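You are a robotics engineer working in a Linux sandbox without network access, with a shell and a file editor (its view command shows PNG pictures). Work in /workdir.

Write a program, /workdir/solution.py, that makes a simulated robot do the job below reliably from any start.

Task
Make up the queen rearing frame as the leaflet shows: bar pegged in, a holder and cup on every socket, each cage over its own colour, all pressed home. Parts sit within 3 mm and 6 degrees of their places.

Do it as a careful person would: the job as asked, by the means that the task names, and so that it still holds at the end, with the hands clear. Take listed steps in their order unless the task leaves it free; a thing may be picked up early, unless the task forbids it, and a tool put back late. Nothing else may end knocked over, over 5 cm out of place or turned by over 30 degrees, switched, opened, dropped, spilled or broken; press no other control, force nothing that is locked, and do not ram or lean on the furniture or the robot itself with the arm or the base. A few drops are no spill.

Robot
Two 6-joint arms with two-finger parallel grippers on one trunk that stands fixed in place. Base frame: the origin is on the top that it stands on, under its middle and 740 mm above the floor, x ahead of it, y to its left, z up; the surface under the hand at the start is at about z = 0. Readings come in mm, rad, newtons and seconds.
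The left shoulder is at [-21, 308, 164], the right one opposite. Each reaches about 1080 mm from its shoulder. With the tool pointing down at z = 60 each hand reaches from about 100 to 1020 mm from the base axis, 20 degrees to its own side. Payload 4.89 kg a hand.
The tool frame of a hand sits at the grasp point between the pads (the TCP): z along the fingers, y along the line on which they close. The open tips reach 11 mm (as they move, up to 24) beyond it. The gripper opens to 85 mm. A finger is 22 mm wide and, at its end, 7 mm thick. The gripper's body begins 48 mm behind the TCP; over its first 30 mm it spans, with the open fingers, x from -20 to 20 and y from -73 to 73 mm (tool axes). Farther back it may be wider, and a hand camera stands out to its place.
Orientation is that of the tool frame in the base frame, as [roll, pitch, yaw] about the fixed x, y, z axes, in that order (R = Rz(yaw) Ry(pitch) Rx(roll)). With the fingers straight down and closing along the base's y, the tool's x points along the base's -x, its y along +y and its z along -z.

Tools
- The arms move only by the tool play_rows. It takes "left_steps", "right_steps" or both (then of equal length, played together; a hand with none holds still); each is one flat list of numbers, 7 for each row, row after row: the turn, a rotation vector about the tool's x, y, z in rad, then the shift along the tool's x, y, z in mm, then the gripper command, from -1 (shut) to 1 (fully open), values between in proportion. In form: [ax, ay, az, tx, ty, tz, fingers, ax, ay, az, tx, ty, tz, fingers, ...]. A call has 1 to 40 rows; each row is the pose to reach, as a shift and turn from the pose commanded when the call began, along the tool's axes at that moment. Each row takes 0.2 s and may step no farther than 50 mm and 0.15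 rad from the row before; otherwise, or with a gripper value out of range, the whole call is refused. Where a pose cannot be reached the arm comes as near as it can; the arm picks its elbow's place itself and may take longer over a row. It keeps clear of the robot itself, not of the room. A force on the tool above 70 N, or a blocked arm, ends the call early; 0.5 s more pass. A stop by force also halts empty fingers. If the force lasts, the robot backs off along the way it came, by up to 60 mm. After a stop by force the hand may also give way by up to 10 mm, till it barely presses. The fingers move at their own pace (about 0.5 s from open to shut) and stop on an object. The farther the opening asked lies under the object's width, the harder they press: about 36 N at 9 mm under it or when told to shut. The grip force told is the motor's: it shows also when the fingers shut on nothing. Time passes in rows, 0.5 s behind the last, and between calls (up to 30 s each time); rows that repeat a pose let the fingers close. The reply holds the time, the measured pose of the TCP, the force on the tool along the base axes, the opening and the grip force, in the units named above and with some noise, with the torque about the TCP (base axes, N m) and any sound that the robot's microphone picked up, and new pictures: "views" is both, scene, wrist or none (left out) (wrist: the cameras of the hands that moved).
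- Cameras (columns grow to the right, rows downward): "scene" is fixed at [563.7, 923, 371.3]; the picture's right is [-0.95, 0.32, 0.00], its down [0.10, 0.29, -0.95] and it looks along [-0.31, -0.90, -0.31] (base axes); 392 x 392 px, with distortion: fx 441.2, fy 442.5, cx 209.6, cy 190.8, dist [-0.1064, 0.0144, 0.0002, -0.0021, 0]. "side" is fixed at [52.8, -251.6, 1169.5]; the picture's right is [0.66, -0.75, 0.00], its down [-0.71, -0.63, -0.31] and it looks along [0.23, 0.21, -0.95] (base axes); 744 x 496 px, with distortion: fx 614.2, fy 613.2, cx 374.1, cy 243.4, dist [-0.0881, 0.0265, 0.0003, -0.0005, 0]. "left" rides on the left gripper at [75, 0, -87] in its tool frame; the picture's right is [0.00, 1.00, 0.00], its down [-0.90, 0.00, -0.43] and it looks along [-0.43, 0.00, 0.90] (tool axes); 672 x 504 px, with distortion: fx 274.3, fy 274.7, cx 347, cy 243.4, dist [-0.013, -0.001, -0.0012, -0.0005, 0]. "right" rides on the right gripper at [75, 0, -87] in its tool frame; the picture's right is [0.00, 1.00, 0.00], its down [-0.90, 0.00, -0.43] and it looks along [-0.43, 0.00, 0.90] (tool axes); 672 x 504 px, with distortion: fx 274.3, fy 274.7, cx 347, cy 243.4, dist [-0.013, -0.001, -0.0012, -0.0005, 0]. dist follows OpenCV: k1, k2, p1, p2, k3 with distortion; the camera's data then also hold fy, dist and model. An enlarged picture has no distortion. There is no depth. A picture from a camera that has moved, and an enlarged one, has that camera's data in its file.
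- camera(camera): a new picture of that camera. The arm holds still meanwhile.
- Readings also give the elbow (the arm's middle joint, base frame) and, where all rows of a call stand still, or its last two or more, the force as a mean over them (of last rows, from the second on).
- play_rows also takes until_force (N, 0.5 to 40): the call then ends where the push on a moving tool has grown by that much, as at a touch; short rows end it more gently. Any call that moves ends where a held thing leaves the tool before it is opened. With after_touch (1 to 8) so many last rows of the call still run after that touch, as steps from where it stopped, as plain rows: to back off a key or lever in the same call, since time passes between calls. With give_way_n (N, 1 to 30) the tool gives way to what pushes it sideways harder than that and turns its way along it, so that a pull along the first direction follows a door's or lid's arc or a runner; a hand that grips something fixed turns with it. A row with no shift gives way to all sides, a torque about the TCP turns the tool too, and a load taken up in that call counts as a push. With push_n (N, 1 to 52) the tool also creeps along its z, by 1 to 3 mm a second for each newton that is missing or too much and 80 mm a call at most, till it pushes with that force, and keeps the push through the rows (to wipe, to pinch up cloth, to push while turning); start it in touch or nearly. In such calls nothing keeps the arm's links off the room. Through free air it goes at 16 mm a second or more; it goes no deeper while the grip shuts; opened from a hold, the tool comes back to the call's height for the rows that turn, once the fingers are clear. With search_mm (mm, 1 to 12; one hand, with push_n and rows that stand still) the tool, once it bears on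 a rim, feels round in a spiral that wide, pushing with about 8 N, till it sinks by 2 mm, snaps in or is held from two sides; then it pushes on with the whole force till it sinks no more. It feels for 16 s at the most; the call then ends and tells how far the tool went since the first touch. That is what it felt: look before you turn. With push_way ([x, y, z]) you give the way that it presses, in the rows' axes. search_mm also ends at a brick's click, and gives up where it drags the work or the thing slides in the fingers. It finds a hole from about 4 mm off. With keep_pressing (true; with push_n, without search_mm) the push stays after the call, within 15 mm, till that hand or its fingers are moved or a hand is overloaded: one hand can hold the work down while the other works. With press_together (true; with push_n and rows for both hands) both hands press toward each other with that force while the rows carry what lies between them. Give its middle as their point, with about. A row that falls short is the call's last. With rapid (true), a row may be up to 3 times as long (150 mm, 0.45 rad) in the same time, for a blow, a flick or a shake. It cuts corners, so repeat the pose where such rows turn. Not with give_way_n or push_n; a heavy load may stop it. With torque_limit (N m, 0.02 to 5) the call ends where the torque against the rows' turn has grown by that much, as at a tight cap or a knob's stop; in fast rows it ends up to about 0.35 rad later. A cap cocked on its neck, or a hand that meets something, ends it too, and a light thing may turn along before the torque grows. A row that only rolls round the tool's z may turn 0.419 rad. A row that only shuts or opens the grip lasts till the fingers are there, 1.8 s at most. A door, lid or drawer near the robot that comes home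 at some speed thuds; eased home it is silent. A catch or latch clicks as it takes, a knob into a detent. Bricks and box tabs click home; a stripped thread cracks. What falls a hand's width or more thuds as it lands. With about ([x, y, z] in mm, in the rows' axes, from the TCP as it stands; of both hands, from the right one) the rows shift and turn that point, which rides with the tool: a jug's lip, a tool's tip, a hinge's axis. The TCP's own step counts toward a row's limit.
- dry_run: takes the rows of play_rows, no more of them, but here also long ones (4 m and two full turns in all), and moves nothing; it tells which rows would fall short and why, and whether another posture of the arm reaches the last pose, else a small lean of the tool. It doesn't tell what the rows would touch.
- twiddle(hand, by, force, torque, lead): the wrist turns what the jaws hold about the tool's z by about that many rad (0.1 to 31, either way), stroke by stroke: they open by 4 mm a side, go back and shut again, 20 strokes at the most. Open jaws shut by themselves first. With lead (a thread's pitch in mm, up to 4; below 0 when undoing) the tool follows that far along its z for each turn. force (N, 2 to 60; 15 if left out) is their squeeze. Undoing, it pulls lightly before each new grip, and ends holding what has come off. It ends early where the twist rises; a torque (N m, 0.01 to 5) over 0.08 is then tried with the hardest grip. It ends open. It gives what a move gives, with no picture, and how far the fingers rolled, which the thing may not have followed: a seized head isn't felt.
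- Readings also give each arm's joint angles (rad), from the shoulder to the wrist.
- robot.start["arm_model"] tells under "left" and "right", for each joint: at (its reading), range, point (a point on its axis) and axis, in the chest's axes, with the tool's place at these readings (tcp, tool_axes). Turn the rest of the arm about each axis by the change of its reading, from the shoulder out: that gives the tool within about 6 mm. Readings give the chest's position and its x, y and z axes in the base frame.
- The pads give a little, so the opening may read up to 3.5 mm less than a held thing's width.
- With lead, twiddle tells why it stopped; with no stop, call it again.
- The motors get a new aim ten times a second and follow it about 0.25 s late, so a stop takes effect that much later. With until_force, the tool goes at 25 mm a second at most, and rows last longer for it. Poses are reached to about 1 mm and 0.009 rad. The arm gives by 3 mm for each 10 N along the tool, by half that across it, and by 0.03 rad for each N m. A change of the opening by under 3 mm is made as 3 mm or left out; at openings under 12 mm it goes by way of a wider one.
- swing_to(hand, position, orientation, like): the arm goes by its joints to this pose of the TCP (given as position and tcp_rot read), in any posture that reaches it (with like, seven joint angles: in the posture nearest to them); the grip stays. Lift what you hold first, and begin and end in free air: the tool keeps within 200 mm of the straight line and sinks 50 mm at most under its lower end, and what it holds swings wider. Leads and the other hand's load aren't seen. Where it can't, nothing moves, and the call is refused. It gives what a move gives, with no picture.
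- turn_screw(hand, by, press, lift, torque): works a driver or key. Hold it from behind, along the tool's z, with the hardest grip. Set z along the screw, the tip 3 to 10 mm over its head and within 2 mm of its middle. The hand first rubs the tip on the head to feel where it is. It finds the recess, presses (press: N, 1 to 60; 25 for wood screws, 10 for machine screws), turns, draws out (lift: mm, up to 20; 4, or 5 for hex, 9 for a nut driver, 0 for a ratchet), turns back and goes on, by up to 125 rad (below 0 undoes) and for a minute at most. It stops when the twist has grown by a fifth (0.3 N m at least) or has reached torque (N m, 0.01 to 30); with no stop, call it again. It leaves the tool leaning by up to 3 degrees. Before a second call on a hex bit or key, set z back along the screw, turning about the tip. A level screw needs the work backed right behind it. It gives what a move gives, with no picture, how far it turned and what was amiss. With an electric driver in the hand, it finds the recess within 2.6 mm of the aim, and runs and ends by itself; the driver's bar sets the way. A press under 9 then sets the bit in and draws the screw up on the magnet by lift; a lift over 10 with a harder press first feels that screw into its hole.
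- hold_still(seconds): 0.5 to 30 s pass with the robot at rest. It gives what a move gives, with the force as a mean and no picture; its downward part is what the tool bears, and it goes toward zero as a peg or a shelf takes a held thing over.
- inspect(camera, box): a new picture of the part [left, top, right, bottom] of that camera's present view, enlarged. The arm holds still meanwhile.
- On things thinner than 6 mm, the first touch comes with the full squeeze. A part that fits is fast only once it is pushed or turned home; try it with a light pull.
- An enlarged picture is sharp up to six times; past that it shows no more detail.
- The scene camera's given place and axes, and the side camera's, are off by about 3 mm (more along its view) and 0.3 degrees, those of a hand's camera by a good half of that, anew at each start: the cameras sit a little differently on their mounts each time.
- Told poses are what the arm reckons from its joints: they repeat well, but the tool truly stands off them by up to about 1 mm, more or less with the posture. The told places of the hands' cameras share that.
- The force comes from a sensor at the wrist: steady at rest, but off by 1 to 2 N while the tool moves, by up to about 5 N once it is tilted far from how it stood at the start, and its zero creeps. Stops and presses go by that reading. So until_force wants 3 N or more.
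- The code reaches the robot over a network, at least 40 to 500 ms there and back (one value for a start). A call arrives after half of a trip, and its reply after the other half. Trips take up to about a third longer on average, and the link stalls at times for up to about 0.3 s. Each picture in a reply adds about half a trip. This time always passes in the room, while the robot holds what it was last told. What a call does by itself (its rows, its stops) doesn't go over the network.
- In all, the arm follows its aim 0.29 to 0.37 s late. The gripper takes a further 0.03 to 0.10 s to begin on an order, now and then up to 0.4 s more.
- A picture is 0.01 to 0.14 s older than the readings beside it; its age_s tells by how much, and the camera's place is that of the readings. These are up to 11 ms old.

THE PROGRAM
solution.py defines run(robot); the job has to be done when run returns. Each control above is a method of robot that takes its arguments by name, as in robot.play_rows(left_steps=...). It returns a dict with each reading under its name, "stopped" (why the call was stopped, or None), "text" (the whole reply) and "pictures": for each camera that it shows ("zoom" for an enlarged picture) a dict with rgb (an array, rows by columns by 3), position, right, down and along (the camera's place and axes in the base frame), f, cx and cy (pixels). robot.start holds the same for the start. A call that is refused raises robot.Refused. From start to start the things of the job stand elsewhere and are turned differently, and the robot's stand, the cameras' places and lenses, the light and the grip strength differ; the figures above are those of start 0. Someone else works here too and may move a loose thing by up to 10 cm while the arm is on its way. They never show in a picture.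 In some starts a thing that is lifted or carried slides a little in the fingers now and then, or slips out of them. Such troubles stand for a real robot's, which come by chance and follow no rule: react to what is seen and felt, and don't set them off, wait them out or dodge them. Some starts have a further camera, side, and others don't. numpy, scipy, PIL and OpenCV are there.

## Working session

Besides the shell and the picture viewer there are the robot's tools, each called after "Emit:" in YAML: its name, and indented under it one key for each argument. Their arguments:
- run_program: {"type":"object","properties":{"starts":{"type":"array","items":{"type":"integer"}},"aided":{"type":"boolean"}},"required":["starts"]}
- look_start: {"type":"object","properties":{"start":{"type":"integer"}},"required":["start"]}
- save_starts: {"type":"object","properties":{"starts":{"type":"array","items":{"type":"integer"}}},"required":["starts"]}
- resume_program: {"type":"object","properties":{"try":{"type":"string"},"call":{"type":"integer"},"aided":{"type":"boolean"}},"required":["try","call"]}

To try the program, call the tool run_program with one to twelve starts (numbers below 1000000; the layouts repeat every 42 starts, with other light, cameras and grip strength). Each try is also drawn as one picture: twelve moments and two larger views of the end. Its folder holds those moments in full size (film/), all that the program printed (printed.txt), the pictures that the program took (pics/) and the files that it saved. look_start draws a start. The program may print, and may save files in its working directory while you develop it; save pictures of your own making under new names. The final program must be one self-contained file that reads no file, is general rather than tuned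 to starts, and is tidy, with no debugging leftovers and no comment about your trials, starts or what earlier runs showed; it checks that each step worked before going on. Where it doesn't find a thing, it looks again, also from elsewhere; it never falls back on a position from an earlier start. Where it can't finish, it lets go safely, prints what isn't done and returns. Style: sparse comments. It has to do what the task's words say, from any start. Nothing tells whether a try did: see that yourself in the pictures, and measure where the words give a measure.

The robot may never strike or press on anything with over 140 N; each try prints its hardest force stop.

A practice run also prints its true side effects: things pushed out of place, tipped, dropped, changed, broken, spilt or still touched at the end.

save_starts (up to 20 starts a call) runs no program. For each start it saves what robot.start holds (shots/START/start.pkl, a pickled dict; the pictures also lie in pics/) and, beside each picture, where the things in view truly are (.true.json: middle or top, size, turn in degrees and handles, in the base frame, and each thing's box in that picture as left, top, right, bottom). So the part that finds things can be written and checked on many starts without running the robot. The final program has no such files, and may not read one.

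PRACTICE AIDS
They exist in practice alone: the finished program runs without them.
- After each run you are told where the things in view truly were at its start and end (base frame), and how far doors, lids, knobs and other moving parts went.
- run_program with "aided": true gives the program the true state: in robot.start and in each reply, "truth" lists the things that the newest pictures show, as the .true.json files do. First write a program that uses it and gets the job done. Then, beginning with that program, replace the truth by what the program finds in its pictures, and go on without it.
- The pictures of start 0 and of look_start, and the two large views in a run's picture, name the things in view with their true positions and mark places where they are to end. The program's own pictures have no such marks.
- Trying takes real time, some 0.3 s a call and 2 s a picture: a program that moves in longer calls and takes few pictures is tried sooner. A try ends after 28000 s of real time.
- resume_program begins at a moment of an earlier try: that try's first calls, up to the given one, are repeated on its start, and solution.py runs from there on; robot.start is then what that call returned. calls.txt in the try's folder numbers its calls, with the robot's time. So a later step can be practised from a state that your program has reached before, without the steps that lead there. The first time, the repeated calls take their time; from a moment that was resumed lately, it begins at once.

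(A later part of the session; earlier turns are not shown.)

```bash
cd /workdir && cat src/60_sight.py src/47_closeup.py; cat dev/lib.py dev/sum.py dev/l.sh dev/log.py
```

```text
SURVEY = (470, 60, 0), (330, 90, -0.45), (400, 310, -0.45), (470, 310, 0), (470, 560, 0), (400, 560, -0.45)
# How the frame may have been pushed: along its length, and across at either end.
SHOVES = vec((0, 1, 1), (0, 1, 0), (0, 0, 1), (1, 0, 0), (0.7, 0.7, 0.7), (-0.7, 0.7, 0.7))


class Sight:
    """Looks at the table with the hands' cameras, and keeps the scene up to date."""

    def __init__(self, scene, hands):
        self.scene, self.hands, self.surveys, self.blanks = scene, hands, 0, []

    def look(self, point, slant, span, azimuth=None, distance=185.0, hands=None):
        """A picture of the point from free air, by whichever hand gets there; None if neither does."""
        hands = hands or sorted(self.hands, key=lambda hand: norm(point[:2] - hand.foot) + 120 * hand.parked)
        for hand in (hand for hand in hands for _ in range(2) if not hand.held):
            hand.set_fingers(85)
            T = hand.viewpoint(point, slant, azimuth, distance)
            if T is not None:
                try:
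                    hand.other.park()
                    hand.travel(T)
                    return hand.view(point, span)
                except Setback as trouble:
                    log("   look failed", trouble)
        log("   no look at", point)
        return None

    def sweep(self):
        """Pictures of the whole table, from other places each time, with the hand that took each."""
        shift, yaw = vec(*((0, 0, 0), (-40, -70, -30), (-90, 50, 0))[self.surveys % 3]), (0, -1.4, 1.4)[self.surveys % 3]
        self.surveys += 1
        for hand in self.hands:
            hand.other.park()
            for x, y, lean in SURVEY:
                try:
                    place = (vec(x, y, 310) + shift) * (1, hand.side, 1)
                    hand.travel(pose(place, turn(yaw * hand.side * Z) @ turn(-lean * Y) @ DOWN), 85)
                except Setback as trouble:
                    log("   survey pose failed", x, y, trouble)
                    continue
                height, width = hand.lens["rgb"].shape[:2]
                yield hand, hand.view()
                yield hand, hand.view(box=(0.22 * width, 0, 0.82 * width, 0.6 * height))

    def survey(self):
        """Finds the bench, the frame and every loose part."""
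        scene, taken = self.scene, list(self.sweep())
        views, first, self.blanks = [view for _, view in taken], scene.frame is None, []
        if scene.bench is None:
            scene.find_bench(views[::2])
        if scene.bench is None:
            raise Setback("the mats are not to be seen")
        overview = Overview(scene, views)
        T, share = overview.find_frame()
        log("survey: frame", T[:3, 3], share)
        if share < SURE:
            raise Setback("the frame is not to be seen")
        scene.move_frame(T)
        if first:
            try:
                for hand in sorted(self.hands, key=lambda hand: hand.parked):
                    self.calibrate(hand)
            except Setback:
                scene.frame = None
                raise
            for hand, view in taken:
                view.remount(hand.mount)
        else:
            self.check_frame()
        for mat, T in scene.mats.items():
            scene.fit_mat(mat, [T], views)
        self.take_stock(overview)

    def calibrate(self, hand):
        """Finds the camera's true place on the hand, and the frame's, from pictures of the posts."""
        scene = self.scene
        F = scene.frame if scene.frame[1, 0] * hand.side > 0 else scene.frame @ FLIP
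        looks = (-1, 0, 1.57), (-1, 0.6, np.pi), (1, 0.6, 0.5), (1, 0, -1.57), (1, 0.6, -1.2), (1, 0.6, np.pi)
        views = [self.look(carry(F, (end * HOLE_X, 0, 60)), slant, 120, bearing(F[:3, 0]) + azimuth, hands=[hand])
                 for end, slant, azimuth in looks]
        views = [view for view in views if view]
        (F, mount), share = best_of(calibrate(FRAME, F, views, pose(by)) for by in (0 * X, 3 * X, -3 * X, 3 * Y, -3 * Y))
        log("calibrate", hand.name, len(views), F[:3, 3], mount[:3, 3], share)
        if share < 0.5 or len(views) < 4:
            raise Setback(f"the {hand.name} camera's pictures of the frame do not agree")
        hand.mount = mount
        for view in views:
            view.remount(mount)
        F = max(F, F @ FLIP, key=lambda T: edge_share(SLOT_EDGES, T, views))
        log("   slots", edge_share(SLOT_EDGES, F, views), edge_share(SLOT_EDGES, F @ FLIP, views))
        scene.move_frame(pose(F[:3, 3] * (1, 1, 0), turn(bearing(F[:3, 0]) * Z)))

    def fit_frame(self, views, kinds, spread):
        """The frame's pose as these pictures show it. It is first sought within about spread of where it was."""
        shape, frame = self.scene.assembly(*kinds), self.scene.frame
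        slack = lambda size: slack_of([size * X, size * Y, 0.5 * Z], [size / 150 * Z])
        starts = [0 * X] + [spread * way for way in (X, -X, Y, -Y)] * (spread > 2)
        T, share = best_of(fit_edges(shape, frame @ pose(by), views, slack(spread), max(spread, 1.5), frame) for by in starts)
        for size in (2.5, 5, 8, 12, 4):
            if share < 0.6:
                starts = [T @ pose((x, (a + b) / 2, 0), turn((a - b) / 2 / HOLE_X * Z)) for x, a, b in size * np.vstack([SHOVES, -SHOVES])]
                found = best_of(fit_edges(shape, start, views, slack(3), 2.0) for start in starts)
                log("      frame wide", size, round(share, 2), found[0][:3, 3] - frame[:3, 3], found[1])
                T, share = found if found[1] > share + 0.05 else (T, share)
        log("    frame", T[:3, 3] - frame[:3, 3], round(wrap(bearing(T[:3, 0]) - bearing(frame[:3, 0])) * 57.3, 2), round(share, 2))
        if share < 0.5:
            raise FrameLost("the frame is not where it was")
        self.scene.move_frame(shifted(T, -T[2, 3] * Z))
        return T

    def check_frame(self):
        ends = carry(self.scene.frame, [(-HOLE_X, 0, 60), (HOLE_X, 0, 60)])
        views = [self.look(end, 0.3, 160) for end in ends]
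        self.fit_frame([view for view in views if view], ["frame"], 4.0)

    def take_stock(self, overview):
        """Makes out the things in the overview that are not known yet."""
        scene = self.scene
        if not any(part.kind == "bar" for part in scene.parts):
            T, share = overview.find_bar()
            log("bar", T[:3, 3], T[:3, 2], share)
            if share > SURE:
                scene.parts.append(bar := Part("bar", T))
                views = [view for slant in (0, 0.6) if (view := self.look(bar.middle, slant, 320, bearing(T[:3, 1]), 260))]
                bar.T = fit_bar(T, views or overview.showing(T))[0]
                log("bar", bar.T[:3, 3], bar.T[:3, 2])
        scene.patches = [patch for patch in overview.patches() if not any(patch.is_like(blank) for blank in self.blanks)]
        while scene.patches:
            hand = min(self.hands, key=lambda hand: hand.parked)
            self.make_out(min(scene.patches, key=lambda patch: norm(patch.middle - hand.T[:3, 3]) - 2 * hand.side * patch.middle[1]))
        keep(scene)

    def make_out(self, patch):
        scene = self.scene
        views = [self.look(patch.middle, slant, 140) for slant in (0, 0.6)]
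        scene.patches.remove(patch)
        closeup = Closeup(scene, [view for view in views if view], patch.middle)
        within = 12 + 0.3 * norm(patch.points - patch.middle, axis=1).max()
        kinds, least = TINTS[patch.tint]
        fits = [(kind, *closeup.make_out(kind, patch.tint, patch.middle, within)) for kind in kinds if closeup.views]
        log("  patch", patch.tint, patch.middle[:2].round(), len(patch.points), [(f[0], round(float(f[2]), 2), round(float(f[3]), 2)) for f in fits])
        fits = [(share * np.sqrt(area), kind, T) for kind, T, share, cover, area in fits if share > SURE and cover > 0.3]
        if fits:
            _, kind, T = max(fits, key=lambda fit: fit[0])
            part = Part(kind, T, patch.tint if kind == "cage" else None)
            log("     ->", part, part.middle, T[:3, 2])
            scene.parts.append(part)
            balls = placed(T, part.balls())
            rest = patch.points[norm(patch.points[:, None, :2] - balls[:, :2], axis=2).min(1) > RADIUS[kind] + 6]
            if len(rest) * Overview.CELL ** 2 > least:
                scene.patches.append(Patch(patch.tint, rest))
        else:
            self.blanks.append(patch)

    def rescan(self, point):
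        """Takes stock anew round a point."""
        view = self.look(point * (1, 1, 0), 0, 340, distance=290)
        if view:
            for part in self.scene.loose():
                if view.shows(part.middle[None], 40)[0] and fit_part(part.kind, part.T, [view], shift=(1, 1, 0.5), angle=0.03)[1] < SURE:
                    log("   gone", part, part.middle)
                    self.scene.forget(part)
            self.take_stock(Overview(self.scene, [view, min(self.hands, key=lambda hand: hand.parked).view()]))

    def follow(self, hand, part, least):
        """Corrects a loose part's pose from the hand that hovers over it. Gives how far it has moved."""
        kind, before = part.kind, part.T
        views = [hand.view(part.middle, LENGTH.get(kind, 220) + 35)]
        slack = slack_of([2 * X, 2 * Y, 0.3 * Z], [0.08 * Z, 0.01 * X, 0.01 * Y])
        T, share = fit_edges(part.shape, before, views, slack, 1.5)
        if share < 0.65:
            starts = [shifted(before, way * heading(a)) for way in (2.5, 6) for a in np.arange(8) * np.pi / 4]
            T, share = best_of([(T, share + 0.01)] + [fit_edges(part.shape, S, views, slack, 2.0) for S in starts])
        log("    follow", carry(T, (0, 0, 10)) - carry(before, (0, 0, 10)), round(apart(T, before)[1] * 57.3, 1), round(share, 2))
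        if share < least:
            raise PartLost(part)
        part.T = T
        return norm(ends(kind, T) - ends(kind, before), axis=1).max()

    def in_hand(self, hand, view):
        """Corrects the held part's pose in the fingers. Gives how far it has slid."""
        part, T, across = hand.held, hand.T @ hand.hold, hand.T[:3, 1]
        view, down = view.behind(self.scene.assembly(), self.scene.frame), -upward(hand.T)
        pivot = carry(inverse(hand.hold), (0, 0, tip_reach(hand.width) - 6))
        tight = slack_of([down, 0.5 * np.cross(across, down), 0.3 * across], [0.03 * across])
        S, share = fit_edges(part.shape, T, [view], tight, 1.5, pivot=pivot)
        log("    in hand", carry(inverse(hand.T), carry(S, pivot)) - carry(hand.hold, pivot), round(rotvec(S @ inverse(T)) @ across * 57.3, 1), share)
        if share < 0.62:
            showing = lambda P: len(view.edges(part.shape, P)[0]) + 1
            angles = np.arange(-2, 3) * 0.15 if share < CERTAIN else (0, 0.15, -0.15)
            starts = [turned(shifted(T, drop * down), angle * across, carry(T, pivot)) for drop in (0, 3, 6, 10) for angle in angles]
            fits = [fit_edges(part.shape, P, [view], tight * vec(4, 1, 1, 4)[:, None], 2.0, pivot=pivot) for P in starts]
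            likely = lambda P: abs((carry(P, pivot) - carry(T, pivot)) @ np.cross(across, down)) < 1.2 + 5 * apart(P, T)[1]
            S, share = best_of([(S, share + 0.1)] + [(P, found * min(showing(P) / showing(T), 1)) for P, found in fits if likely(P)])
            log("       wide", carry(inverse(hand.T), carry(S, pivot)) - carry(hand.hold, pivot), round(rotvec(S @ inverse(T)) @ across * 57.3, 1), share)
        if share < CERTAIN:
            raise Setback(f"the {part} has moved in the fingers")
        hand.hold = inverse(hand.T) @ S
        return norm(ends(part.kind, S) - ends(part.kind, T), axis=1).max()

    def frame_past(self, hand, view, kinds, spread, wide):
        """The frame's pose as it shows past the held part; a wide picture is added if asked for or needed."""
        views = [view] + ([hand.view()] if wide else [])
        try:
            return self.fit_frame([view.behind(hand.held.shape, hand.T @ hand.hold) for view in views], kinds, spread)
        except FrameLost:
            if wide:
                raise
            return self.frame_past(hand, view, kinds, spread, True)

    def stands(self, seat, views, frame):
        """The pose of the seat's part in these pictures, reckoned from home (z is the way out), or None if it is not seen there."""
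        home = frame @ seat.T
        x, y, out = home[:3, :3].T
        slack = slack_of([3 * out, 0.7 * x, 0.7 * y], [0.03 * x, 0.03 * y] + [0.15 * out] * (seat.kind == "peg"))
        depths, spins = (np.arange(0, 16, 2.5), np.arange(-2, 4) * np.pi / 12) if seat.kind == "peg" else ((0, 2.5, 5, 8), [0])
        starts = [home @ pose(depth * Z, turn(spin * Z)) for depth in depths for spin in spins]
        views = [view.behind(self.scene.assembly(without=seat), frame) for view in views]
        T, share = best_of(fit_edges(SHAPES[seat.kind], start, views, slack, 1.5) for start in starts)
        off = inverse(home) @ T
        log("    stands", off[:3, 3], rotvec(off) * 57.3, round(share, 2))
        return off if share > CERTAIN and norm(off[:2, 3]) < 2.5 and between(off[:3, 2], Z) < 0.12 else None
def laid(kind, axes):
    """The pose of a part with these axes that has its middle over the origin and its lowest point at z = 0."""
    return pose(-axes[:, 2] * (1, 1, 0) * LENGTH[kind] / 2 - (np.vstack(SHAPES[kind].hulls) @ axes[2]).min() * Z, axes)


def resting_poses(kind):
    """The ways that a part may lie or stand."""
    tilts = {"peg": (90, 72), "holder": (0, 50, 70, 90, 112, 180), "cup": (0, 70, 90, 180), "cage": (0, 79, 90, 101, 180)}[kind]
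    for tilt in np.radians(tilts):
        for yaw in np.linspace(0, 2 * np.pi, 36 if LENGTH[kind] > 30 else 20, endpoint=False) if np.sin(tilt) > 0.1 else [0]:
            yield laid(kind, turn(yaw * Z) @ turn(tilt * Y))


def ends(kind, T):
    return carry(T, [(-132, 0, 0), (132, 0, 0)] if kind == "bar" else [(0, 0, 0), (0, 0, LENGTH[kind])])


def part_slack(kind, T, shift, angle):
    turns = [angle * T[:3, 0], angle * T[:3, 1]] + ([angle * T[:3, 2]] if kind in ("peg", "bar") else [])
    return slack_of(np.eye(3) * shift, turns)


def fit_part(kind, T, views, start=1.5, shift=(3, 3, 2), angle=0.15):
    return fit_edges(SHAPES[kind], T, views, part_slack(kind, T, shift, angle), start)


class Closeup:
    """Pictures of one spot, in which small parts are made out by their colour and their edges."""

    def __init__(self, scene, views, point, span=150, without=()):
        self.scene, self.z = scene, scene.level(point) + 9.0
        self.chart = Chart(point[:2] - span / 2, point[:2] + span / 2, 0.7)
        known = scene.fixed() + [(part.shape, part.T) for part in scene.parts if part not in without]
        self.views, self.layers, self.open = [], [], []
        for view in views:
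            layers, mask = scene.layers(self.chart, view, self.z, known)
            if layers:
                self.views.append(view)
                self.layers.append(layers)
                self.open.append(self.chart.warp(view, mask.astype("f4"), self.z) > 0.98)

    def shadow(self, view, shape, T):
        hulls = [hull - view.eye for hull in hulls_of(shape, T)]
        return self.chart.footprint([view.eye + hull * (self.z - view.eye[2]) / hull[:, 2:] for hull in hulls])

    def evidence(self, kind, tint):
        """For each picture, how much each cell speaks for such a part (1) or against it (-1)."""
        size = 7 if kind == "cage" else 3
        tint = "cream" if kind == "holder" else tint
        return [(2 * cv2.morphologyEx(layers[tint], cv2.MORPH_CLOSE, np.ones((size, size))) - 1) * shown
                for layers, shown in zip(self.layers, self.open)]

    def cover(self, kind, T, evidence):
        """The evidence inside a part's outline: its mean, and its sum in mm2 for each picture."""
        cells = np.concatenate([e[self.shadow(view, SHAPES[kind], T)] for view, e in zip(self.views, evidence)])
        return cells.sum() / max(len(cells), 1), cells.sum() * self.chart.cell ** 2 / len(evidence)

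    def guesses(self, kind, evidence, near, within):
        x, y = self.chart.offsets(near)
        allowed, guesses = np.hypot(x, y) < within, []
        centre = np.array(self.chart.shape) // 2
        for level in {self.scene.level(near + (within + 8) * step) for step in (0 * X, X, -X, Y, -Y)}:
            for rest in resting_poses(kind):
                T, score = shifted(rest, self.chart.place(centre, level)), 0
                for view, e in zip(self.views, evidence):
                    shadow = self.shadow(view, SHAPES[kind], T)
                    cells = np.vstack([np.argwhere(shadow), centre])
                    (i, j), (k, m) = cells.min(0), cells.max(0) + 1
                    anchor = int(centre[1] - j), int(centre[0] - i)
                    score = score + cv2.filter2D(e, -1, shadow[i:k, j:m].astype("f4"), anchor=anchor, borderType=cv2.BORDER_CONSTANT)
                best = np.unravel_index(np.where(allowed, score, -1e9).argmax(), score.shape)
                guesses.append((score[best], shifted(rest, self.chart.place(best, level))))
        return sorted(guesses, key=lambda guess: -guess[0])

    def make_out(self, kind, tint, near, within):
        """The likeliest pose of such a part near this point, with the share of its edges found and its cover."""
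        evidence = self.evidence(kind, tint)
        guesses, starts = self.guesses(kind, evidence, near, within), []
        for score, T in guesses:
            if score > 0.6 * guesses[0][0] > 0 and len(starts) < 10 and all(
                    norm(ends(kind, T) - ends(kind, S), axis=1).max() > 5 for S in starts):
                starts.append(T)
        fits = [(None, 0.0, 0.0, 0.0)]
        for T in starts:
            T, share = fit_part(kind, T, self.views, 2.0)
            fits.append((T, share, *self.cover(kind, T, evidence)))
        return max(fits, key=lambda fit: fit[1] * np.sqrt(max(fit[3], 0)))
import glob,pickle,json,os,sys
def log(*a): pass
def keep(*a): pass
for _f in sorted(glob.glob('/workdir/src/*.py')): exec(compile(open(_f).read(),_f,'exec'))
np.set_printoptions(precision=2,suppress=True,linewidth=180)
def overlay(view,items,gam=0.75,up=1):
    im=((view.rgb[:,:,::-1]/255.)**gam*255).astype('u1').copy()
    if up!=1: im=cv2.resize(im,None,fx=up,fy=up,interpolation=cv2.INTER_CUBIC)
    for sh,T in items:
        _,px,n,_=view.edges(sh,T)
        if not len(px): continue
        off,st=view.nearest_edges(px,n,2.0)
        for p,o,s in zip(px,off,st):
            p=(p+0.5)*up-0.5
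            cv2.circle(im,(int(p[0]*8),int(p[1]*8)),8,(0,255,0) if s>0.3 and abs(o)<1.5 else (255,0,255),-1,cv2.LINE_AA,3)
    return im
def tile(ims,cols,out,w=None):
    if w: ims=[cv2.resize(i,(w,int(i.shape[0]*w/i.shape[1])),interpolation=cv2.INTER_AREA) for i in ims]
    h=max(i.shape[0] for i in ims); w=max(i.shape[1] for i in ims)
    ims=[np.pad(i,((0,h-i.shape[0]),(0,w-i.shape[1]),(0,0))) for i in ims]
    while len(ims)%cols: ims.append(ims[0]*0)
    cv2.imwrite(out,np.vstack([np.hstack(ims[i:i+cols]) for i in range(0,len(ims),cols)]))
def label(im,t,y=16):
    cv2.putText(im,str(t),(4,y),0,0.55,(0,0,0),3); cv2.putText(im,str(t),(4,y),0,0.55,(0,255,255),1); return im
NOMINAL=pose((74.5,0,-88.5),axes_along(vec(-0.4305,0,0.9026),vec(-0.9,0,-0.43)))
def pview(f):
    p=pickle.load(open(f,'rb')); v=View(p); v.tool=v.told@inverse(NOMINAL); return v
def lview(f):
    d=pickle.load(open(f,'rb'))
    t=d['told']; v=View(dict(rgb=d['rgb'],f=d['f'],cx=d['centre'][0],cy=d['centre'][1],position=t[:3,3],along=t[:3,2],down=t[:3,1]),d['tool'],d.get('mount',np.eye(4)),[(hand_shape(d.get('w',85)),d['tool'])])
    v.meta=d; return v
def jview(f):
    d=json.load(open(f[:-4]+'.json')); d['rgb']=cv2.imread(f)[:,:,::-1].copy(); v=View(d); v.tool=v.told@inverse(NOMINAL); return v
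def load_views(run,which=None,by=None):
    log=pickle.load(open(f'{run}/views.pkl','rb')); files=sorted(glob.glob(f'{run}/pics/*.json'),key=lambda f:int(os.path.basename(f).split('_')[0]))
    js=[json.load(open(f)) for f in files]; out=[]; k=0
    for i,m in enumerate(log):
        j=k
        while j<len(js) and not (norm(np.subtract(js[j]['position'],m['told'][:3,3]))<0.06 and abs(js[j]['f']-m['f'])<0.06 and abs(js[j]['cx']-m['centre'][0])<0.06): j+=1
        if j==len(js): out.append(None); continue
        k=j+1
        if (which is not None and i not in which) or (by and m['by'] not in by): out.append(None); continue
        d=dict(js[j]); d['rgb']=cv2.imread(files[j][:-5]+'.png')[:,:,::-1].copy()
        v=View(d,m['tool'],m['mount'],[(hand_shape(m['w']),m['tool'])]); v.robot=np.vstack(LIMB[m['hand']].balls(m['q'][m['hand']])[:2]+LIMB[OTHER[m['hand']]].balls(m['q'][OTHER[m['hand']]])+[rod((0,0,20),(-100,0,500),48)]); v.meta=m; v.number=i; v.file=files[j]; out.append(v)
    return [v for v in out if v is not None]
def truth_of(start):
    th={}
    for f in glob.glob(f'/workdir/shots/{start%42 if start>43 else start}/pics/*.true.json'):
        for t in json.load(open(f))['things']: th[(t['name'],tuple(t['centre']))]=t
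    return list(th.values())

START=pickle.load(open('/workdir/shots/0/start.pkl','rb'))
LIMB={n:Limb(START['arm_model'][n],vec(*START['chest position'])) for n in('left','right')}; OTHER={'left':'right','right':'left'}
def chart_image(ov):
    ov.chart=Chart(*ov.corners,1.5); a,b=0,1e-9
    for v in ov.views:
        w=ov.chart.weight(v,ov.scene.ground(v),ov.z)[...,None]; a=a+w*ov.chart.warp(v,v.rgb,ov.z); b=b+w
    return (a/b).astype('u1')[:,:,::-1].copy()
def draw_on(chart,im,hulls,col):
    for h in hulls: cv2.polylines(im,[cv2.convexHull((((h[:,:2]-chart.low)/chart.cell)[:,::-1]*8).astype('i4'))],True,col,1,cv2.LINE_AA,3)
class FakeRobot:
    start=START
    def camera(self,camera): return {'pictures':START['pictures']}
def fake_hands(sc):
    L,R=Hand(FakeRobot(),'left',sc),Hand(FakeRobot(),'right',sc); L.other,R.other=R,L
    for H in(L,R): H.q=H.home; H.T=H.limb.tool(H.home)
    return L,R
def seat_all(sc,n):
    for s in sc.seats[:n]:
        s.part=Part(s.kind,np.eye(4),s.colour); s.part.seat=s; sc.parts.append(s.part)
    sc.move_frame(sc.frame)
def scene_at(run,v):
    S=pickle.load(open(run+'/scenes.pkl','rb')); s=[k for k in S if k['clock']<=v.meta['clock']] or S[:1]; s=s[-1]
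    sc=Scene(); set_bench(sc,s); sc.frame=v.meta['frame']; sc.parts=[Part(k,T,c) for k,T,c,seat in s['parts'] if seat is None]
    for i in v.meta['seated']: p=Part(sc.seats[i].kind,np.eye(4),sc.seats[i].colour); sc.parts.append(p); sc.fill(sc.seats[i],p)
    return sc
def show(run,ns,out='tmp/a.png',cols=2,w=560,plain=False):
    ims=[]
    for v in load_views(run,ns):
        m=v.meta; sc=scene_at(run,v); items=[(sc.assembly('frame','bar','holder','cup','cage'),sc.frame)]
        held=[(SHAPES[m['held'][0]],v.tool@m['held'][1])] if m['held'] else []
        items+=[(p.shape,p.T) for p in sc.loose()] if not held else []
        ims.append(label(overlay(v,[] if plain else items+held,0.6),v.number))
    tile(ims,cols,out,w)

def set_bench(sc,s):
    sc.bench=s['bench']; sc.easel=s.get('easel',sc.bench@pose(160*X))
    sc.mats=dict(zip(MATS,s.get('mats',[sc.bench@pose(y*Y) for y in MAT_PLACES])))
def scene_of(run,k=0):
    s=pickle.load(open(f'/workdir/runs/{run}/scenes.pkl','rb'))[k]; sc=Scene(); set_bench(sc,s); sc.frame=s['frame']
    sc.parts=[Part(k,T,c) for k,T,c,seat in s['parts'] if seat is None]
    for k,T,c,i in s['parts']:
        if i is not None: p=Part(k,T,c); sc.parts.append(p); sc.fill(sc.seats[i],p)
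    return sc
import re,glob,sys,collections
import numpy as np
P=collections.defaultdict(list)
for f in sorted(glob.glob('runs/'+sys.argv[1]+'*/log.txt')):
    L=open(f).read().split('\n'); n=f.split('/')[1][9:]; out=[]
    for l in L:
        t=l[:4].strip(); l=re.sub(r'\s+',' ',l[5:]).strip()
        if m:=re.match(r'TAP (\S+) (\S+)',l):
            P['tap'].append(float(m[1]))
            if abs(float(m[1]))>1.3 or float(m[2])<1.5: out.append(f'{t}:{l}')
        elif m:=re.match(r'PRESS (\w+) (\S+) (\S+)( snap)?',l):
            P[m[1]].append(float(m[2]))
            if abs(float(m[2]))>1.3 or (m[1] in('holder','cage') and not m[4]) or (m[1]=='cup' and m[4]): out.append(f'{t}:{l}')
        elif re.match(r'HEARD|SETBACK|RECOVERY|SURVEY|stopped|Traceback|staging to|no look|gone',l): out.append(f'{t}:{l[:48]}'.replace('SETBACK the','!').replace('stopped: stopped in row','stop'))
        elif (m:=re.match(r'peg short (\S+) (\S+)',l)) and float(m[1])>3: out.append(f'{t}:{l}')
        elif l.startswith('cpu'): out.append(l)
    print(n,' | '.join(out))
for k,v in P.items(): print(k,len(v),np.percentile(v,[0,10,50,90,100]).round(1))
#!/bin/bash
# l.sh run start from to
awk -v a=$3 -v b=$4 '$1+0>=a && $1+0<=b' /workdir/runs/$1_start$2/log.txt | grep -v "${5:-   push}" | awk '/^ *[0-9]+ +view/{v=v" v"$3; next} {print $0 v; v=""}' | tr -s ' ' | cut -c1-190
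import pickle,time,sys,traceback
np.set_printoptions(precision=1,suppress=True,linewidth=220,legacy='1.25')
_clock=[0,0]; _views=[]; _f=open('log.txt','w'); _kept=[]
import resource
def log(*a):
    if a and a[0]=='SEAT': a+=('MB',resource.getrusage(0).ru_maxrss//1024,'cpu',int(time.process_time()))
    print('%4d'%_clock[0],*[('%.2f'%x if isinstance(x,float) else x) for x in a],file=_f,flush=True)
def keep(sc):
    _kept.append(dict(clock=_clock[0],bench=sc.bench,easel=sc.easel,mats=[sc.mats[m] for m in MATS],frame=sc.frame,parts=[(p.kind,p.T,p.colour,sc.seats.index(p.seat) if p.seat else None) for p in sc.parts])); pickle.dump(_kept,open('scenes.pkl','wb'))
_call=Hand.call
def _c(self,control,**k):
    r=_call(self,control,**k); _clock[0]=r.get('clock',_clock[0]); _clock[1]+=1
    if r.get('heard') and r['heard']!='snap': log('      HEARD',r['heard'])
    if r.get('truth'):
        global _pegs
        now=[(t['centre'],t['tilt']) for t in r['truth'] if t['name']=='locking peg' and 55<t['centre'][2]<72]
        if [t for _,t in now]!=_pegs: log('      TRUE PEGS',now,sys._getframe(2).f_code.co_name,sys._getframe(3).f_code.co_name)
        _pegs=[t for _,t in now]
    return r
_pegs=[]
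Hand.call=_c
_view=Hand.view
def _rec(self,*a,**k):
    v=_view(self,*a,**k); by=sys._getframe(1).f_code.co_name
    _views.append(dict(told=v.told,f=v.f,centre=v.centre,tool=v.tool,mount=self.mount,w=self.width,hand=self.name,q={self.name:self.q,self.other.name:self.other.q},by=by,clock=_clock[0],call=_clock[1],frame=self.scene.frame,
        held=self.held and (self.held.kind,self.hold),seated=[i for i,s in enumerate(self.scene.seats) if s.part]))
    pickle.dump(_views,open('views.pkl','wb')); v.number=len(_views)-1
    if by not in('sweep',): log('        view',v.number,by,'call',_clock[1])
    return v
Hand.view=_rec
_run=run
def run(robot):
    try: _run(robot)
    except BaseException: log(traceback.format_exc()); raise
    finally:
        import resource; log('cpu',time.process_time(),'MB',resource.getrusage(0).ru_maxrss//1024)
```

```bash
cd /workdir && for r in runs/041_*; do echo "== $r"; grep "TRUE PEGS" $r/log.txt | tail -1; grep "PINCH\|SETBACK" $r/log.txt | cut -c1-150 | head -12; done
```

```text
== runs/041_start29
2290       TRUE PEGS [([318.0, 1.0, 66.0], 3), ([312.0, -243.0, 66.0], 9)] rest pinch_peg
 324 SETBACK the bar is not in the fingers
 550    PINCH left 1.40 [ 0. -0. -1.] [-55.5  -0.   14. ] 23.00 14.10 True
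1058 SETBACK the left hand met something
1902 SETBACK the red cage is not in the fingers
2202 SETBACK there is no room to take the peg
2254    PINCH left 1.60 [ 0.3 -0.  -1. ] [-53.7  -0.   32.2] 23.00 14.10 True
2289    PINCH left 1.30 [ 0.3 -0.  -1. ] [-53.7   0.   32.2] 23.00 14.10 True
2318 SETBACK there is no room to take the peg
2329 SETBACK there is no room to take the peg
2341 SETBACK there is no room to take the peg
2352 SETBACK there is no room to take the peg
2364 SETBACK there is no room to take the peg
== runs/041_start30
2516       TRUE PEGS [([412.0, 56.0, 66.0], 3), ([228.0, 216.0, 66.0], 4)] rest pinch_peg
2011 SETBACK the yellow cage is not in the fingers
2140 SETBACK the white cage is not where it was
2402    PINCH left 1.60 [-0.2 -0.2 -1. ] [-53.7   0.   32.2] 23.00 14.00 True
2440    PINCH left 1.50 [-0.2 -0.2 -1. ] [-53.7   0.   32.2] 23.00 14.00 True
2514    PINCH left 2.70 [-0.2 -0.2 -1. ] [-53.7   0.   32.2] 23.00 14.00 True
== runs/041_start32
 819       TRUE PEGS [([464.0, 123.0, 66.0], 9)] nudge push
 501 SETBACK the peg lies where the fingers cannot take it
 513 SETBACK the peg lies where the fingers cannot take it
 524 SETBACK the peg lies where the fingers cannot take it
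 535 SETBACK the peg lies where the fingers cannot take it
 546 SETBACK the peg lies where the fingers cannot take it
 556 SETBACK the peg lies where the fingers cannot take it
 567 SETBACK the peg lies where the fingers cannot take it
 577 SETBACK the peg lies where the fingers cannot take it
 587 SETBACK the peg lies where the fingers cannot take it
1496 SETBACK the cup is not where it was
1874 SETBACK the yellow cage is not where it was
== runs/041_start34
2520       TRUE PEGS [([364.0, 8.0, 66.0], 2), ([364.0, 252.0, 66.0], 2)] rest pinch_peg
1649 SETBACK the right hand met something
1899 SETBACK the green cage is not where it was
2456    PINCH left 0.30 [ 0.3 -0.  -1. ] [-53.7   0.   32.2] 23.00 14.00 True
2518    PINCH left 1.60 [ 0.3  0.  -1. ] [-53.7   0.   32.2] 23.00 14.00 True
== runs/041_start35
2707       TRUE PEGS [([423.0, 107.0, 66.0], 2), ([195.0, 190.0, 66.0], 9)] nudge push
1399 SETBACK the cup is not where it was
1946 SETBACK the right arm did not arrive: it fell short
2415 SETBACK there is no room to take the peg
2463    PINCH left 1.60 [-0.1 -0.2 -1. ] [-53.7   0.   32.2] 23.00 14.10 True
2583    PINCH left 1.50 [-0.1 -0.2 -1. ] [-53.7   0.   32.2] 23.00 14.10 True
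2661 SETBACK there is no room to take the peg
2708    PINCH left 1.40 [-0.1 -0.2 -1. ] [-53.7   0.   32.2] 23.00 14.10 True
== runs/041_start36
2275       TRUE PEGS [([423.0, 90.0, 66.0], 3), ([204.0, -18.0, 66.0], 3)] rest pinch_peg
 526    PINCH right 0.30 [ 0.  0. -1.] [-55.5  -0.   14. ] 23.00 13.90 True
2208    PINCH left 1.90 [-0.1  0.2 -1. ] [53.7  0.  32.2] 23.00 13.90 True
2280    PINCH right 0.50 [-0.1  0.2 -1. ] [-53.7  -0.   32.2] 23.00 13.90 True
== runs/041_start37
 329 SETBACK the bar lies where the fingers cannot take it
 345 SETBACK the bar lies where the fingers cannot take it
 368 SETBACK the bar lies where the fingers cannot take it
 392 SETBACK the bar lies where the fingers cannot take it
 405 SETBACK the bar lies where the fingers cannot take it
 415 SETBACK the bar lies where the fingers cannot take it
 426 SETBACK the bar lies where the fingers cannot take it
 437 SETBACK the bar lies where the fingers cannot take it
 448 SETBACK the bar lies where the fingers cannot take it
== runs/041_start38
2095       TRUE PEGS [([478.0, 180.0, 66.0], 2), ([236.0, 146.0, 66.0], 2)] rest pinch_peg
 475    PINCH left 0.70 [ 0.  0. -1.] [-55.5  -0.   14. ] 23.00 13.90 True
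 581    PINCH left 1.70 [ 0.  0. -1.] [-55.5  -0.   14. ] 23.00 13.90 True
2002    PINCH left 0.20 [-0.   0.3 -1. ] [53.7  0.  32.2] 23.00 13.90 True
2065    PINCH left 1.40 [-0.   0.3 -1. ] [-53.7  -0.   32.2] 23.00 13.90 True
2099    PINCH left 0.30 [-0.   0.3 -1. ] [-53.7  -0.   32.2] 23.00 13.90 True
== runs/041_start39
2357       TRUE PEGS [([240.0, 170.0, 66.0], 9), ([483.0, 181.0, 66.0], 2)] nudge push
 536    PINCH left 1.40 [-0. -0. -1.] [-55.5   0.   14. ] 23.00 14.10 True
 564    PINCH left 2.00 [-0. -0. -1.] [-55.5   0.   14. ] 23.00 14.10 True
1967 SETBACK the white cage is not in the fingers
2135    PINCH left 0.40 [ 0.  -0.3 -1. ] [-53.7  -0.   32.2] 23.00 14.10 True
2201    PINCH left 1.60 [ 0.  -0.3 -1. ] [-53.7  -0.   32.2] 23.00 14.10 True
2357    PINCH left 1.40 [ 0.  -0.3 -1. ] [-53.7   0.   32.2] 23.00 14.10 True
== runs/041_start41
2393       TRUE PEGS [([430.0, 200.0, 66.0], 2), ([198.0, 124.0, 66.0], 2)] rest pinch_peg
2324    PINCH left 0.40 [-0.1  0.2 -1. ] [53.7  0.  32.2] 23.00 14.00 True
2398    PINCH left 0.40 [-0.1  0.2 -1. ] [53.7  0.  32.2] 23.00 14.00 True
```

```bash
cd /workdir && cat src/40_kinematics.py | sed -n 1,160p
```

```text
DOWN = np.diag([-1.0, 1.0, -1.0])
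MIRROR = np.diag([1.0, -1.0, 1.0, 1.0])
UPPER_ARM, FOREARM, WRIST_ASIDE, WRIST_AHEAD, WRIST_TO_TCP = 425.0, 392.2, 134.0, 100.0, 242.0
JOINTS = [0, 1, 3, 4, 5, 6]


def tip_reach(width):
    return 24.0 - 57.15 + np.sqrt(57.15 ** 2 - (width / 2 - 5.3) ** 2)


def grid(xs, ys, zs, radius):
    return np.array([(*p, radius) for p in itertools.product(xs, ys, zs)], float)


def rod(a, b, radius, pitch=25.0):
    n = int(norm(np.subtract(b, a)) / pitch) + 2
    return np.column_stack([np.linspace(a, b, n), np.full(n, radius)])


@functools.lru_cache(200)
def finger_balls(width):
    """Points on both fingers in the tool frame, each with the room that it needs."""
    y, tip = width / 2, tip_reach(width)
    across = np.linspace(-11, 11, 7)
    finger = np.vstack([
        grid(across, (y, y + 3.5, y + 7), (tip,), 0),
        grid(across[::2], (y, y + 7), tip - vec(3.5, 7, 11, 15, 20, 26, 32, 38), 0),
        grid((-7.5, 0, 7.5), (y + 13,), tip - vec(7, 13, 20, 28, 36), 0.5),
        grid((-9, 9), (y + 8, y + 17, y + 26), (tip - 48,), 9),
        *[rod((x, y + 26, tip - 50), (x, 57 + y / 7, -74 - y / 4), 10, 12) for x in (-8, 8)]])
    return np.vstack([finger, finger * (1, -1, 1, 1)])


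BODY_BALLS = np.vstack([
    grid((0,), (-24, 0, 24), (-66, -86), 25),
    grid((-24, 24), (-14, 14), (-108,), 18), grid((0,), (-24, 24), (-108,), 22),
    rod((0, 0, -130), (0, 0, -255), 46),
    grid((-47,), (-8, 8), (-91, -104, -118), 16),
    grid((80,), (-5, 5), (-103,), 26), rod((45, 0, -120), (65, 0, -110), 14, 10)])
FINGER_ZONE = np.vstack([grid((0,), (-35, 35), (-45,), 30), grid((0,), (-15, 15), (0,), 25)])


def hand_shape(width):
    """What of a hand can hide things from its own camera."""
    s, y, tip = Shape(1.0), width / 2, tip_reach(width)
    s.box((-19, -44, -100), (19, 44, -54))
    for side in (1, -1):
        s.box((-11.5, side * (y - 0.2), tip - 39), (11.5, side * (y + 8), tip + 0.5))
        s.box((-9, side * y, tip - 39), (9, side * (y + 14), tip - 6))
        s.box((-17, side * (y + 1), tip - 56), (17, side * (y + 34), tip - 38))
        s.box((-20.5, side * min(y + 1.3, 15), -95), (20.5, side * 76, tip - 52))
    return s


class Limb:
    """An arm's geometry. The right arm is worked out as the left one's mirror image."""

    def __init__(self, model, chest):
        foot = vec(*model["point"][0]) + chest
        self.mirror = np.eye(4) if foot[1] > 0 else MIRROR
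        self.shoulder = carry(self.mirror, foot)
        self.low, self.high = np.array(model["range"])[JOINTS].T

    def within_limits(self, q, margin=0.06):
        return bool((q > self.low + margin).all() and (q < self.high - margin).all())

    def _chain(self, q):
        ahead = heading(-q[0])
        side, pitch = vec(-ahead[1], ahead[0], 0), q[1] + q[2] - q[3]
        elbow = self.shoulder + UPPER_ARM * (np.sin(q[1]) * ahead + np.cos(q[1]) * Z)
        wrist = elbow + FOREARM * (np.sin(q[1] + q[2]) * ahead + np.cos(q[1] + q[2]) * Z)
        return side, elbow, wrist, np.cos(pitch) * ahead - np.sin(pitch) * Z, pitch

    def tool(self, q):
        side, _, wrist, link, pitch = self._chain(q)
        R = turn(-q[0] * Z) @ turn(pitch * Y) @ turn((q[4] - np.pi / 2) * X) @ turn(q[5] * Z) @ DOWN
        return self.mirror @ pose(wrist - WRIST_ASIDE * side + WRIST_AHEAD * link + WRIST_TO_TCP * R[:, 2], R) @ self.mirror

    def joints(self, T):
        """The elbow-up posture for a tool pose, or None."""
        T = self.mirror @ T @ self.mirror
        d = T[:3, 3] - WRIST_TO_TCP * T[:3, 2] - self.shoulder
        out = np.hypot(d[0], d[1])
        if out < WRIST_ASIDE + 30:
            return None
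        azimuth = bearing(d) + np.arcsin(WRIST_ASIDE / out)
        M = turn(-azimuth * Z) @ T[:3, :3] @ DOWN
        lean, pitch = np.arcsin(np.clip(-M[1, 2], -1, 1)), np.arctan2(M[0, 2], M[2, 2])
        r, z = np.sqrt(out ** 2 - WRIST_ASIDE ** 2) - WRIST_AHEAD * np.cos(pitch), d[2] + WRIST_AHEAD * np.sin(pitch)
        bend = (r * r + z * z - UPPER_ARM ** 2 - FOREARM ** 2) / (2 * UPPER_ARM * FOREARM)
        if not -1 < bend < 0.96 or abs(lean) > 1.2 or r < 20:
            return None
        elbow = np.arccos(bend)
        lift = np.arctan2(r, z) - np.arctan2(FOREARM * np.sin(elbow), UPPER_ARM + FOREARM * np.cos(elbow))
        q = vec(-azimuth, lift, elbow, lift + elbow - pitch, lean + np.pi / 2, np.arctan2(M[1, 0], M[1, 1]))
        return q if self.within_limits(q) else None

    def balls(self, q):
        """Balls that cover the shoulder with the upper arm, the forearm, and the wrist."""
        side, elbow, wrist, link, _ = self._chain(q)
        hub, cross = self.shoulder, wrist - WRIST_ASIDE * side
        parts = ([rod(hub, hub - 155 * side, 64), rod(hub - 138 * side, elbow - 138 * side, 52, 35), rod(elbow - 155 * side, elbow, 64)],
                 [rod(elbow - 7 * side, wrist - 7 * side, 44, 35)],
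                 [rod(wrist + 12 * side, cross, 46), rod(cross - 20 * link, cross + WRIST_AHEAD * link, 46)])
        return [np.vstack(p) @ self.mirror for p in parts]


def placed(T, balls):
    return np.column_stack([carry(T, balls[:, :3]), balls[:, 3]])


def gap(a, b):
    return (norm(a[:, None, :3] - b[:, :3], axis=2) - a[:, 3:] - b[:, 3]).min()


class Obstacles:
    """Boxes and cylinders, each given as its pose, its half sizes and whether it is round about its z."""

    def __init__(self, solids):
        self.centres = np.array([T[:3, 3] for T, _, _ in solids])
        self.axes = np.array([T[:3, :3] for T, _, _ in solids])
        self.halves = np.array([half for _, half, _ in solids], float)
        self.round = np.array([is_round for _, _, is_round in solids])

    def distances(self, points, which):
        local = np.abs((points - self.centres[which, None]) @ self.axes[which])
        is_round, halves = self.round[which], self.halves[which, None]
        local[is_round, :, 0] = np.hypot(local[is_round, :, 0], local[is_round, :, 1])
        local -= halves
        local[is_round, :, 1] = -1e3
        return norm(local.clip(0), axis=2) + local.max(2).clip(None, 0)

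    def rooms(self, balls, shifts, enough):
        """The room left round the balls at each of these shifts."""
        points = (balls[:, :3] + shifts[:, None]).reshape(-1, 3)
        middle = (points.min(0) + points.max(0)) / 2
        span = norm(points - middle, axis=1).max() + balls[:, 3].max()
        near = np.flatnonzero(self.distances(middle[None], np.arange(len(self.round)))[:, 0] < span + enough)
        if not len(near):
            return np.full(len(shifts), enough)
        batches = np.array_split(near, min(len(near), 1 + len(near) * len(points) // 50000))
        nearest = functools.reduce(np.minimum, (self.distances(points, batch).min(0) for batch in batches))
        return (nearest.reshape(len(shifts), -1) - balls[:, 3]).min(1).clip(None, enough)

    def room(self, balls, enough=30.0):
        return self.rooms(balls, np.zeros((1, 3)), enough)[0]


def block(T, low, high):
    return T @ pose(np.add(low, high) / 2), np.subtract(high, low) / 2, False


def drum(T, radius, z0, z1, at=(0, 0)):
    return T @ pose((*at, (z0 + z1) / 2)), vec(radius, radius, (z1 - z0) / 2), True
```

```bash
cd /workdir && for r in 39 35; do echo "== $r"; grep "TRUE PEGS\|PINCH\|SETBACK" runs/041_start$r/log.txt | tr -s ' ' | cut -c1-130 | tail -32; done; dev/l.sh 041 39 2100 2500 | tail -60
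```

```text
== 39
 402 TRUE PEGS [([480.0, 228.0, 67.0], 1)] line approach
 408 TRUE PEGS [([482.0, 229.0, 66.0], 0)] line approach
 435 TRUE PEGS [([483.0, 183.0, 66.0], 2)] rest let_go
 478 TRUE PEGS [([237.0, 218.0, 66.0], 0), ([483.0, 183.0, 66.0], 2)] line approach
 480 TRUE PEGS [([237.0, 218.0, 66.0], 1), ([483.0, 183.0, 66.0], 2)] line approach
 483 TRUE PEGS [([237.0, 220.0, 66.0], 0), ([483.0, 183.0, 66.0], 2)] line approach
 510 TRUE PEGS [([238.0, 173.0, 66.0], 2), ([483.0, 183.0, 66.0], 2)] rest let_go
 536 PINCH left 1.40 [-0. -0. -1.] [-55.5 0. 14. ] 23.00 14.10 True
 564 TRUE PEGS [([239.0, 170.0, 66.0], 2), ([483.0, 183.0, 66.0], 3)] nudge push
 564 PINCH left 2.00 [-0. -0. -1.] [-55.5 0. 14. ] 23.00 14.10 True
 623 TRUE PEGS [([239.0, 170.0, 66.0], 2), ([483.0, 183.0, 66.0], 9)] nudge push
 701 TRUE PEGS [([239.0, 170.0, 66.0], 3), ([483.0, 183.0, 66.0], 9)] rest plug_in
 855 TRUE PEGS [([239.0, 170.0, 66.0], 4), ([483.0, 183.0, 66.0], 9)] nudge push
 859 TRUE PEGS [([239.0, 170.0, 66.0], 9), ([483.0, 183.0, 66.0], 9)] line press
 991 TRUE PEGS [([239.0, 170.0, 66.0], 9), ([483.0, 183.0, 66.0], 10)] nudge push
1011 TRUE PEGS [([239.0, 170.0, 66.0], 9), ([483.0, 183.0, 66.0], 9)] nudge push
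1967 SETBACK the white cage is not in the fingers
2132 TRUE PEGS [([239.0, 170.0, 66.0], 3), ([483.0, 183.0, 66.0], 9)] rest pinch_peg
2135 PINCH left 0.40 [ 0. -0.3 -1. ] [-53.7 -0. 32.2] 23.00 14.10 True
2196 TRUE PEGS [([240.0, 170.0, 66.0], 3), ([482.0, 183.0, 66.0], 2)] rest pinch_peg
2201 TRUE PEGS [([240.0, 170.0, 66.0], 4), ([482.0, 182.0, 66.0], 2)] nudge push
2201 PINCH left 1.60 [ 0. -0.3 -1. ] [-53.7 -0. 32.2] 23.00 14.10 True
2202 TRUE PEGS [([240.0, 170.0, 66.0], 4), ([482.0, 182.0, 66.0], 3)] rest pinch_peg
2353 TRUE PEGS [([240.0, 170.0, 66.0], 5), ([483.0, 182.0, 66.0], 2)] rest pinch_peg
2356 TRUE PEGS [([240.0, 170.0, 66.0], 8), ([483.0, 181.0, 66.0], 2)] nudge push
2357 TRUE PEGS [([240.0, 170.0, 66.0], 9), ([483.0, 181.0, 66.0], 2)] nudge push
2357 PINCH left 1.40 [ 0. -0.3 -1. ] [-53.7 0. 32.2] 23.00 14.10 True
== 35
 466 TRUE PEGS [([426.0, 117.0, 66.0], 0)] nudge push
 469 TRUE PEGS [([424.0, 110.0, 66.0], 1)] nudge push
 471 TRUE PEGS [([424.0, 110.0, 66.0], 0)] nudge push
 474 TRUE PEGS [([423.0, 109.0, 66.0], 1)] nudge push
 477 TRUE PEGS [([423.0, 109.0, 66.0], 2)] rest let_go
 518 TRUE PEGS [([423.0, 109.0, 66.0], 2), ([209.0, 232.0, 67.0], 1)] line approach
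 521 TRUE PEGS [([423.0, 109.0, 66.0], 2), ([209.0, 232.0, 67.0], 2)] line approach
 524 TRUE PEGS [([423.0, 109.0, 66.0], 2), ([209.0, 232.0, 66.0], 1)] line approach
 525 TRUE PEGS [([423.0, 109.0, 66.0], 2), ([208.0, 233.0, 66.0], 2)] line approach
 526 TRUE PEGS [([423.0, 109.0, 66.0], 2), ([209.0, 234.0, 66.0], 1)] line approach
 556 TRUE PEGS [([423.0, 109.0, 66.0], 2), ([194.0, 190.0, 66.0], 2)] rest let_go
 969 TRUE PEGS [([423.0, 109.0, 66.0], 3), ([194.0, 190.0, 66.0], 2)] nudge push
1114 TRUE PEGS [([423.0, 109.0, 66.0], 3), ([194.0, 190.0, 66.0], 3)] line approach
1122 TRUE PEGS [([423.0, 109.0, 66.0], 4), ([194.0, 190.0, 66.0], 3)] nudge push
1125 TRUE PEGS [([424.0, 109.0, 66.0], 9), ([194.0, 190.0, 66.0], 3)] nudge push
1399 SETBACK the cup is not where it was
1937 TRUE PEGS [([424.0, 110.0, 66.0], 9), ([194.0, 190.0, 66.0], 4)] rest let_go
1946 SETBACK the right arm did not arrive: it fell short
2313 TRUE PEGS [([424.0, 110.0, 66.0], 9), ([194.0, 190.0, 66.0], 5)] nudge push
2415 SETBACK there is no room to take the peg
2458 TRUE PEGS [([424.0, 110.0, 66.0], 3), ([194.0, 190.0, 66.0], 5)] rest pinch_peg
2461 TRUE PEGS [([424.0, 109.0, 66.0], 2), ([194.0, 190.0, 66.0], 5)] nudge push
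2463 PINCH left 1.60 [-0.1 -0.2 -1. ] [-53.7 0. 32.2] 23.00 14.10 True
2464 TRUE PEGS [([424.0, 109.0, 66.0], 3), ([194.0, 190.0, 66.0], 5)] rest pinch_peg
2578 TRUE PEGS [([424.0, 109.0, 66.0], 2), ([194.0, 190.0, 66.0], 5)] rest pinch_peg
2582 TRUE PEGS [([424.0, 108.0, 66.0], 2), ([194.0, 190.0, 66.0], 7)] nudge push
2583 PINCH left 1.50 [-0.1 -0.2 -1. ] [-53.7 0. 32.2] 23.00 14.10 True
2585 TRUE PEGS [([424.0, 108.0, 66.0], 3), ([194.0, 190.0, 66.0], 7)] rest pinch_peg
2661 SETBACK there is no room to take the peg
2703 TRUE PEGS [([423.0, 108.0, 66.0], 2), ([194.0, 190.0, 66.0], 7)] rest pinch_peg
2707 TRUE PEGS [([423.0, 107.0, 66.0], 2), ([195.0, 190.0, 66.0], 9)] nudge push
2708 PINCH left 1.40 [-0.1 -0.2 -1. ] [-53.7 0. 32.2] 23.00 14.10 True
2114 frame [0.1 0. 0.4] 0.02 0.66 v235 v236
2114 stands [1.1 0.6 0.4] [ 0.3 -0.7 -11.3] 0.55
2132 TRUE PEGS [([239.0, 170.0, 66.0], 3), ([483.0, 183.0, 66.0], 9)] rest pinch_peg
2135 PINCH left 0.40 [ 0. -0.3 -1. ] [-53.7 -0. 32.2] 23.00 14.10 True
2148 frame [-0.1 0.1 -0. ] 0.12 0.67 v237 v238
2148 stands [ 0.4 -0.5 0.2] [-0.1 -0.7 1.1] 0.54
2163 frame [ 0.2 0.3 -0. ] -0.12 0.64 v239 v240
2163 stands [0.9 0.1 0.5] [ 0.5 -1.1 -10.8] 0.50
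2178 frame [-0.3 -0. -0. ] 0.07 0.69 v241 v242
2178 stands [ 0.7 -0.6 1.6] [ -0.4 0.5 -11.3] 0.53
2196 TRUE PEGS [([240.0, 170.0, 66.0], 3), ([482.0, 183.0, 66.0], 2)] rest pinch_peg
2201 TRUE PEGS [([240.0, 170.0, 66.0], 4), ([482.0, 182.0, 66.0], 2)] nudge push
2201 PINCH left 1.60 [ 0. -0.3 -1. ] [-53.7 -0. 32.2] 23.00 14.10 True
2202 TRUE PEGS [([240.0, 170.0, 66.0], 4), ([482.0, 182.0, 66.0], 3)] rest pinch_peg
2211 frame [ 0.2 -0.6 -0. ] -0.03 0.68 v243 v244
2211 stands [0.3 0.6 0.2] [ 0. -0.6 1.9] 0.55
2218 frame [-0.4 -0.8 0.7] 0.38 0.62 v245
2218 stands [0. 0.1 0.4] [ 0.2 -0. -0. ] 0.70
2222 frame [-0.1 0.2 0.2] -0.23 0.67 v246
2222 stands [-0.1 -0.1 0.2] [-0. -0. 0.] 0.74
2225 frame [ 0.1 -0.1 0.3] -0.19 0.72 v247
2225 stands [-0.1 -0.2 -0. ] [-0.1 0.1 0. ] 0.76
2228 frame [-0.1 -0. 0.5] -0.07 0.72 v248
2228 stands [-0. -0.4 0.2] [-0. 0. -0.] 0.80
2232 frame [ 0.2 -0.5 -0.6] -0.04 0.68 v249
2232 stands [ 0.2 -0.9 1.1] [ 0.1 -0.1 0. ] 0.80
2244 frame [ 0.4 1.4 -0.1] -0.02 0.65 v250 v251
2244 stands [ 0.7 -0.5 0.1] [-0.3 -1.1 -0.6] 0.55
2259 frame [-0.2 0.2 0. ] 0.03 0.71 v252 v253
2259 stands [ 0.7 -0.5 1.7] [-1. -0.1 0.1] 0.53
2274 frame [-0. 0.1 -0.1] -0.04 0.68 v254 v255
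2274 stands [0.3 0.6 0.2] [ 0. -0.6 0.9] 0.58
2281 frame [-0.3 -1.2 0.5] 0.57 0.62 v256
2281 stands [0. 0.1 0.4] [ 0.2 -0. -0. ] 0.69
2284 frame [-0.2 -0. 0.3] -0.25 0.67 v257
2284 stands [-0.1 -0.1 0.2] [-0. 0. 0.] 0.74
2287 frame [0.2 0. 0.3] -0.18 0.73 v258
2287 stands [-0.1 -0.1 -0.1] [-0.2 0. 0. ] 0.75
2290 frame [-0. 0.1 0. ] -0.13 0.73 v259
2290 stands [-0. -0.3 0.3] [-0. -0. 0.] 0.80
2294 frame [ 0.3 -0.6 -0.5] -0.05 0.68 v260
2294 stands [ 0.3 -0.9 1.2] [ 0. -0.1 0. ] 0.79
2306 frame [0.1 1.3 0.3] 0.07 0.69 v261 v262
2306 stands [ 1.1 -0.7 0.2] [-0.4 -0.6 2.3] 0.70
2321 frame [-0.2 0.6 0.2] 0.04 0.71 v263 v264
2321 stands [ 0.9 -0.4 1.5] [-0.8 -0.3 0.1] 0.51
2335 frame [ 0.2 -0.2 0.3] 0.03 0.70 v265 v266
2335 stands [0.9 0.7 1.4] [ 0.2 -0.1 1.3] 0.57
2353 TRUE PEGS [([240.0, 170.0, 66.0], 5), ([483.0, 182.0, 66.0], 2)] rest pinch_peg
2356 TRUE PEGS [([240.0, 170.0, 66.0], 8), ([483.0, 181.0, 66.0], 2)] nudge push
2357 TRUE PEGS [([240.0, 170.0, 66.0], 9), ([483.0, 181.0, 66.0], 2)] nudge push
2357 PINCH left 1.40 [ 0. -0.3 -1. ] [-53.7 0. 32.2] 23.00 14.10 True
2368 frame [-0. -1.3 -0.2] -0.20 0.69 v267 v268
2368 stands [ 0. -0.3 0.3] [-0.6 -0.3 0.8] 0.57
2378 cpu 358.15 MB 265
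```

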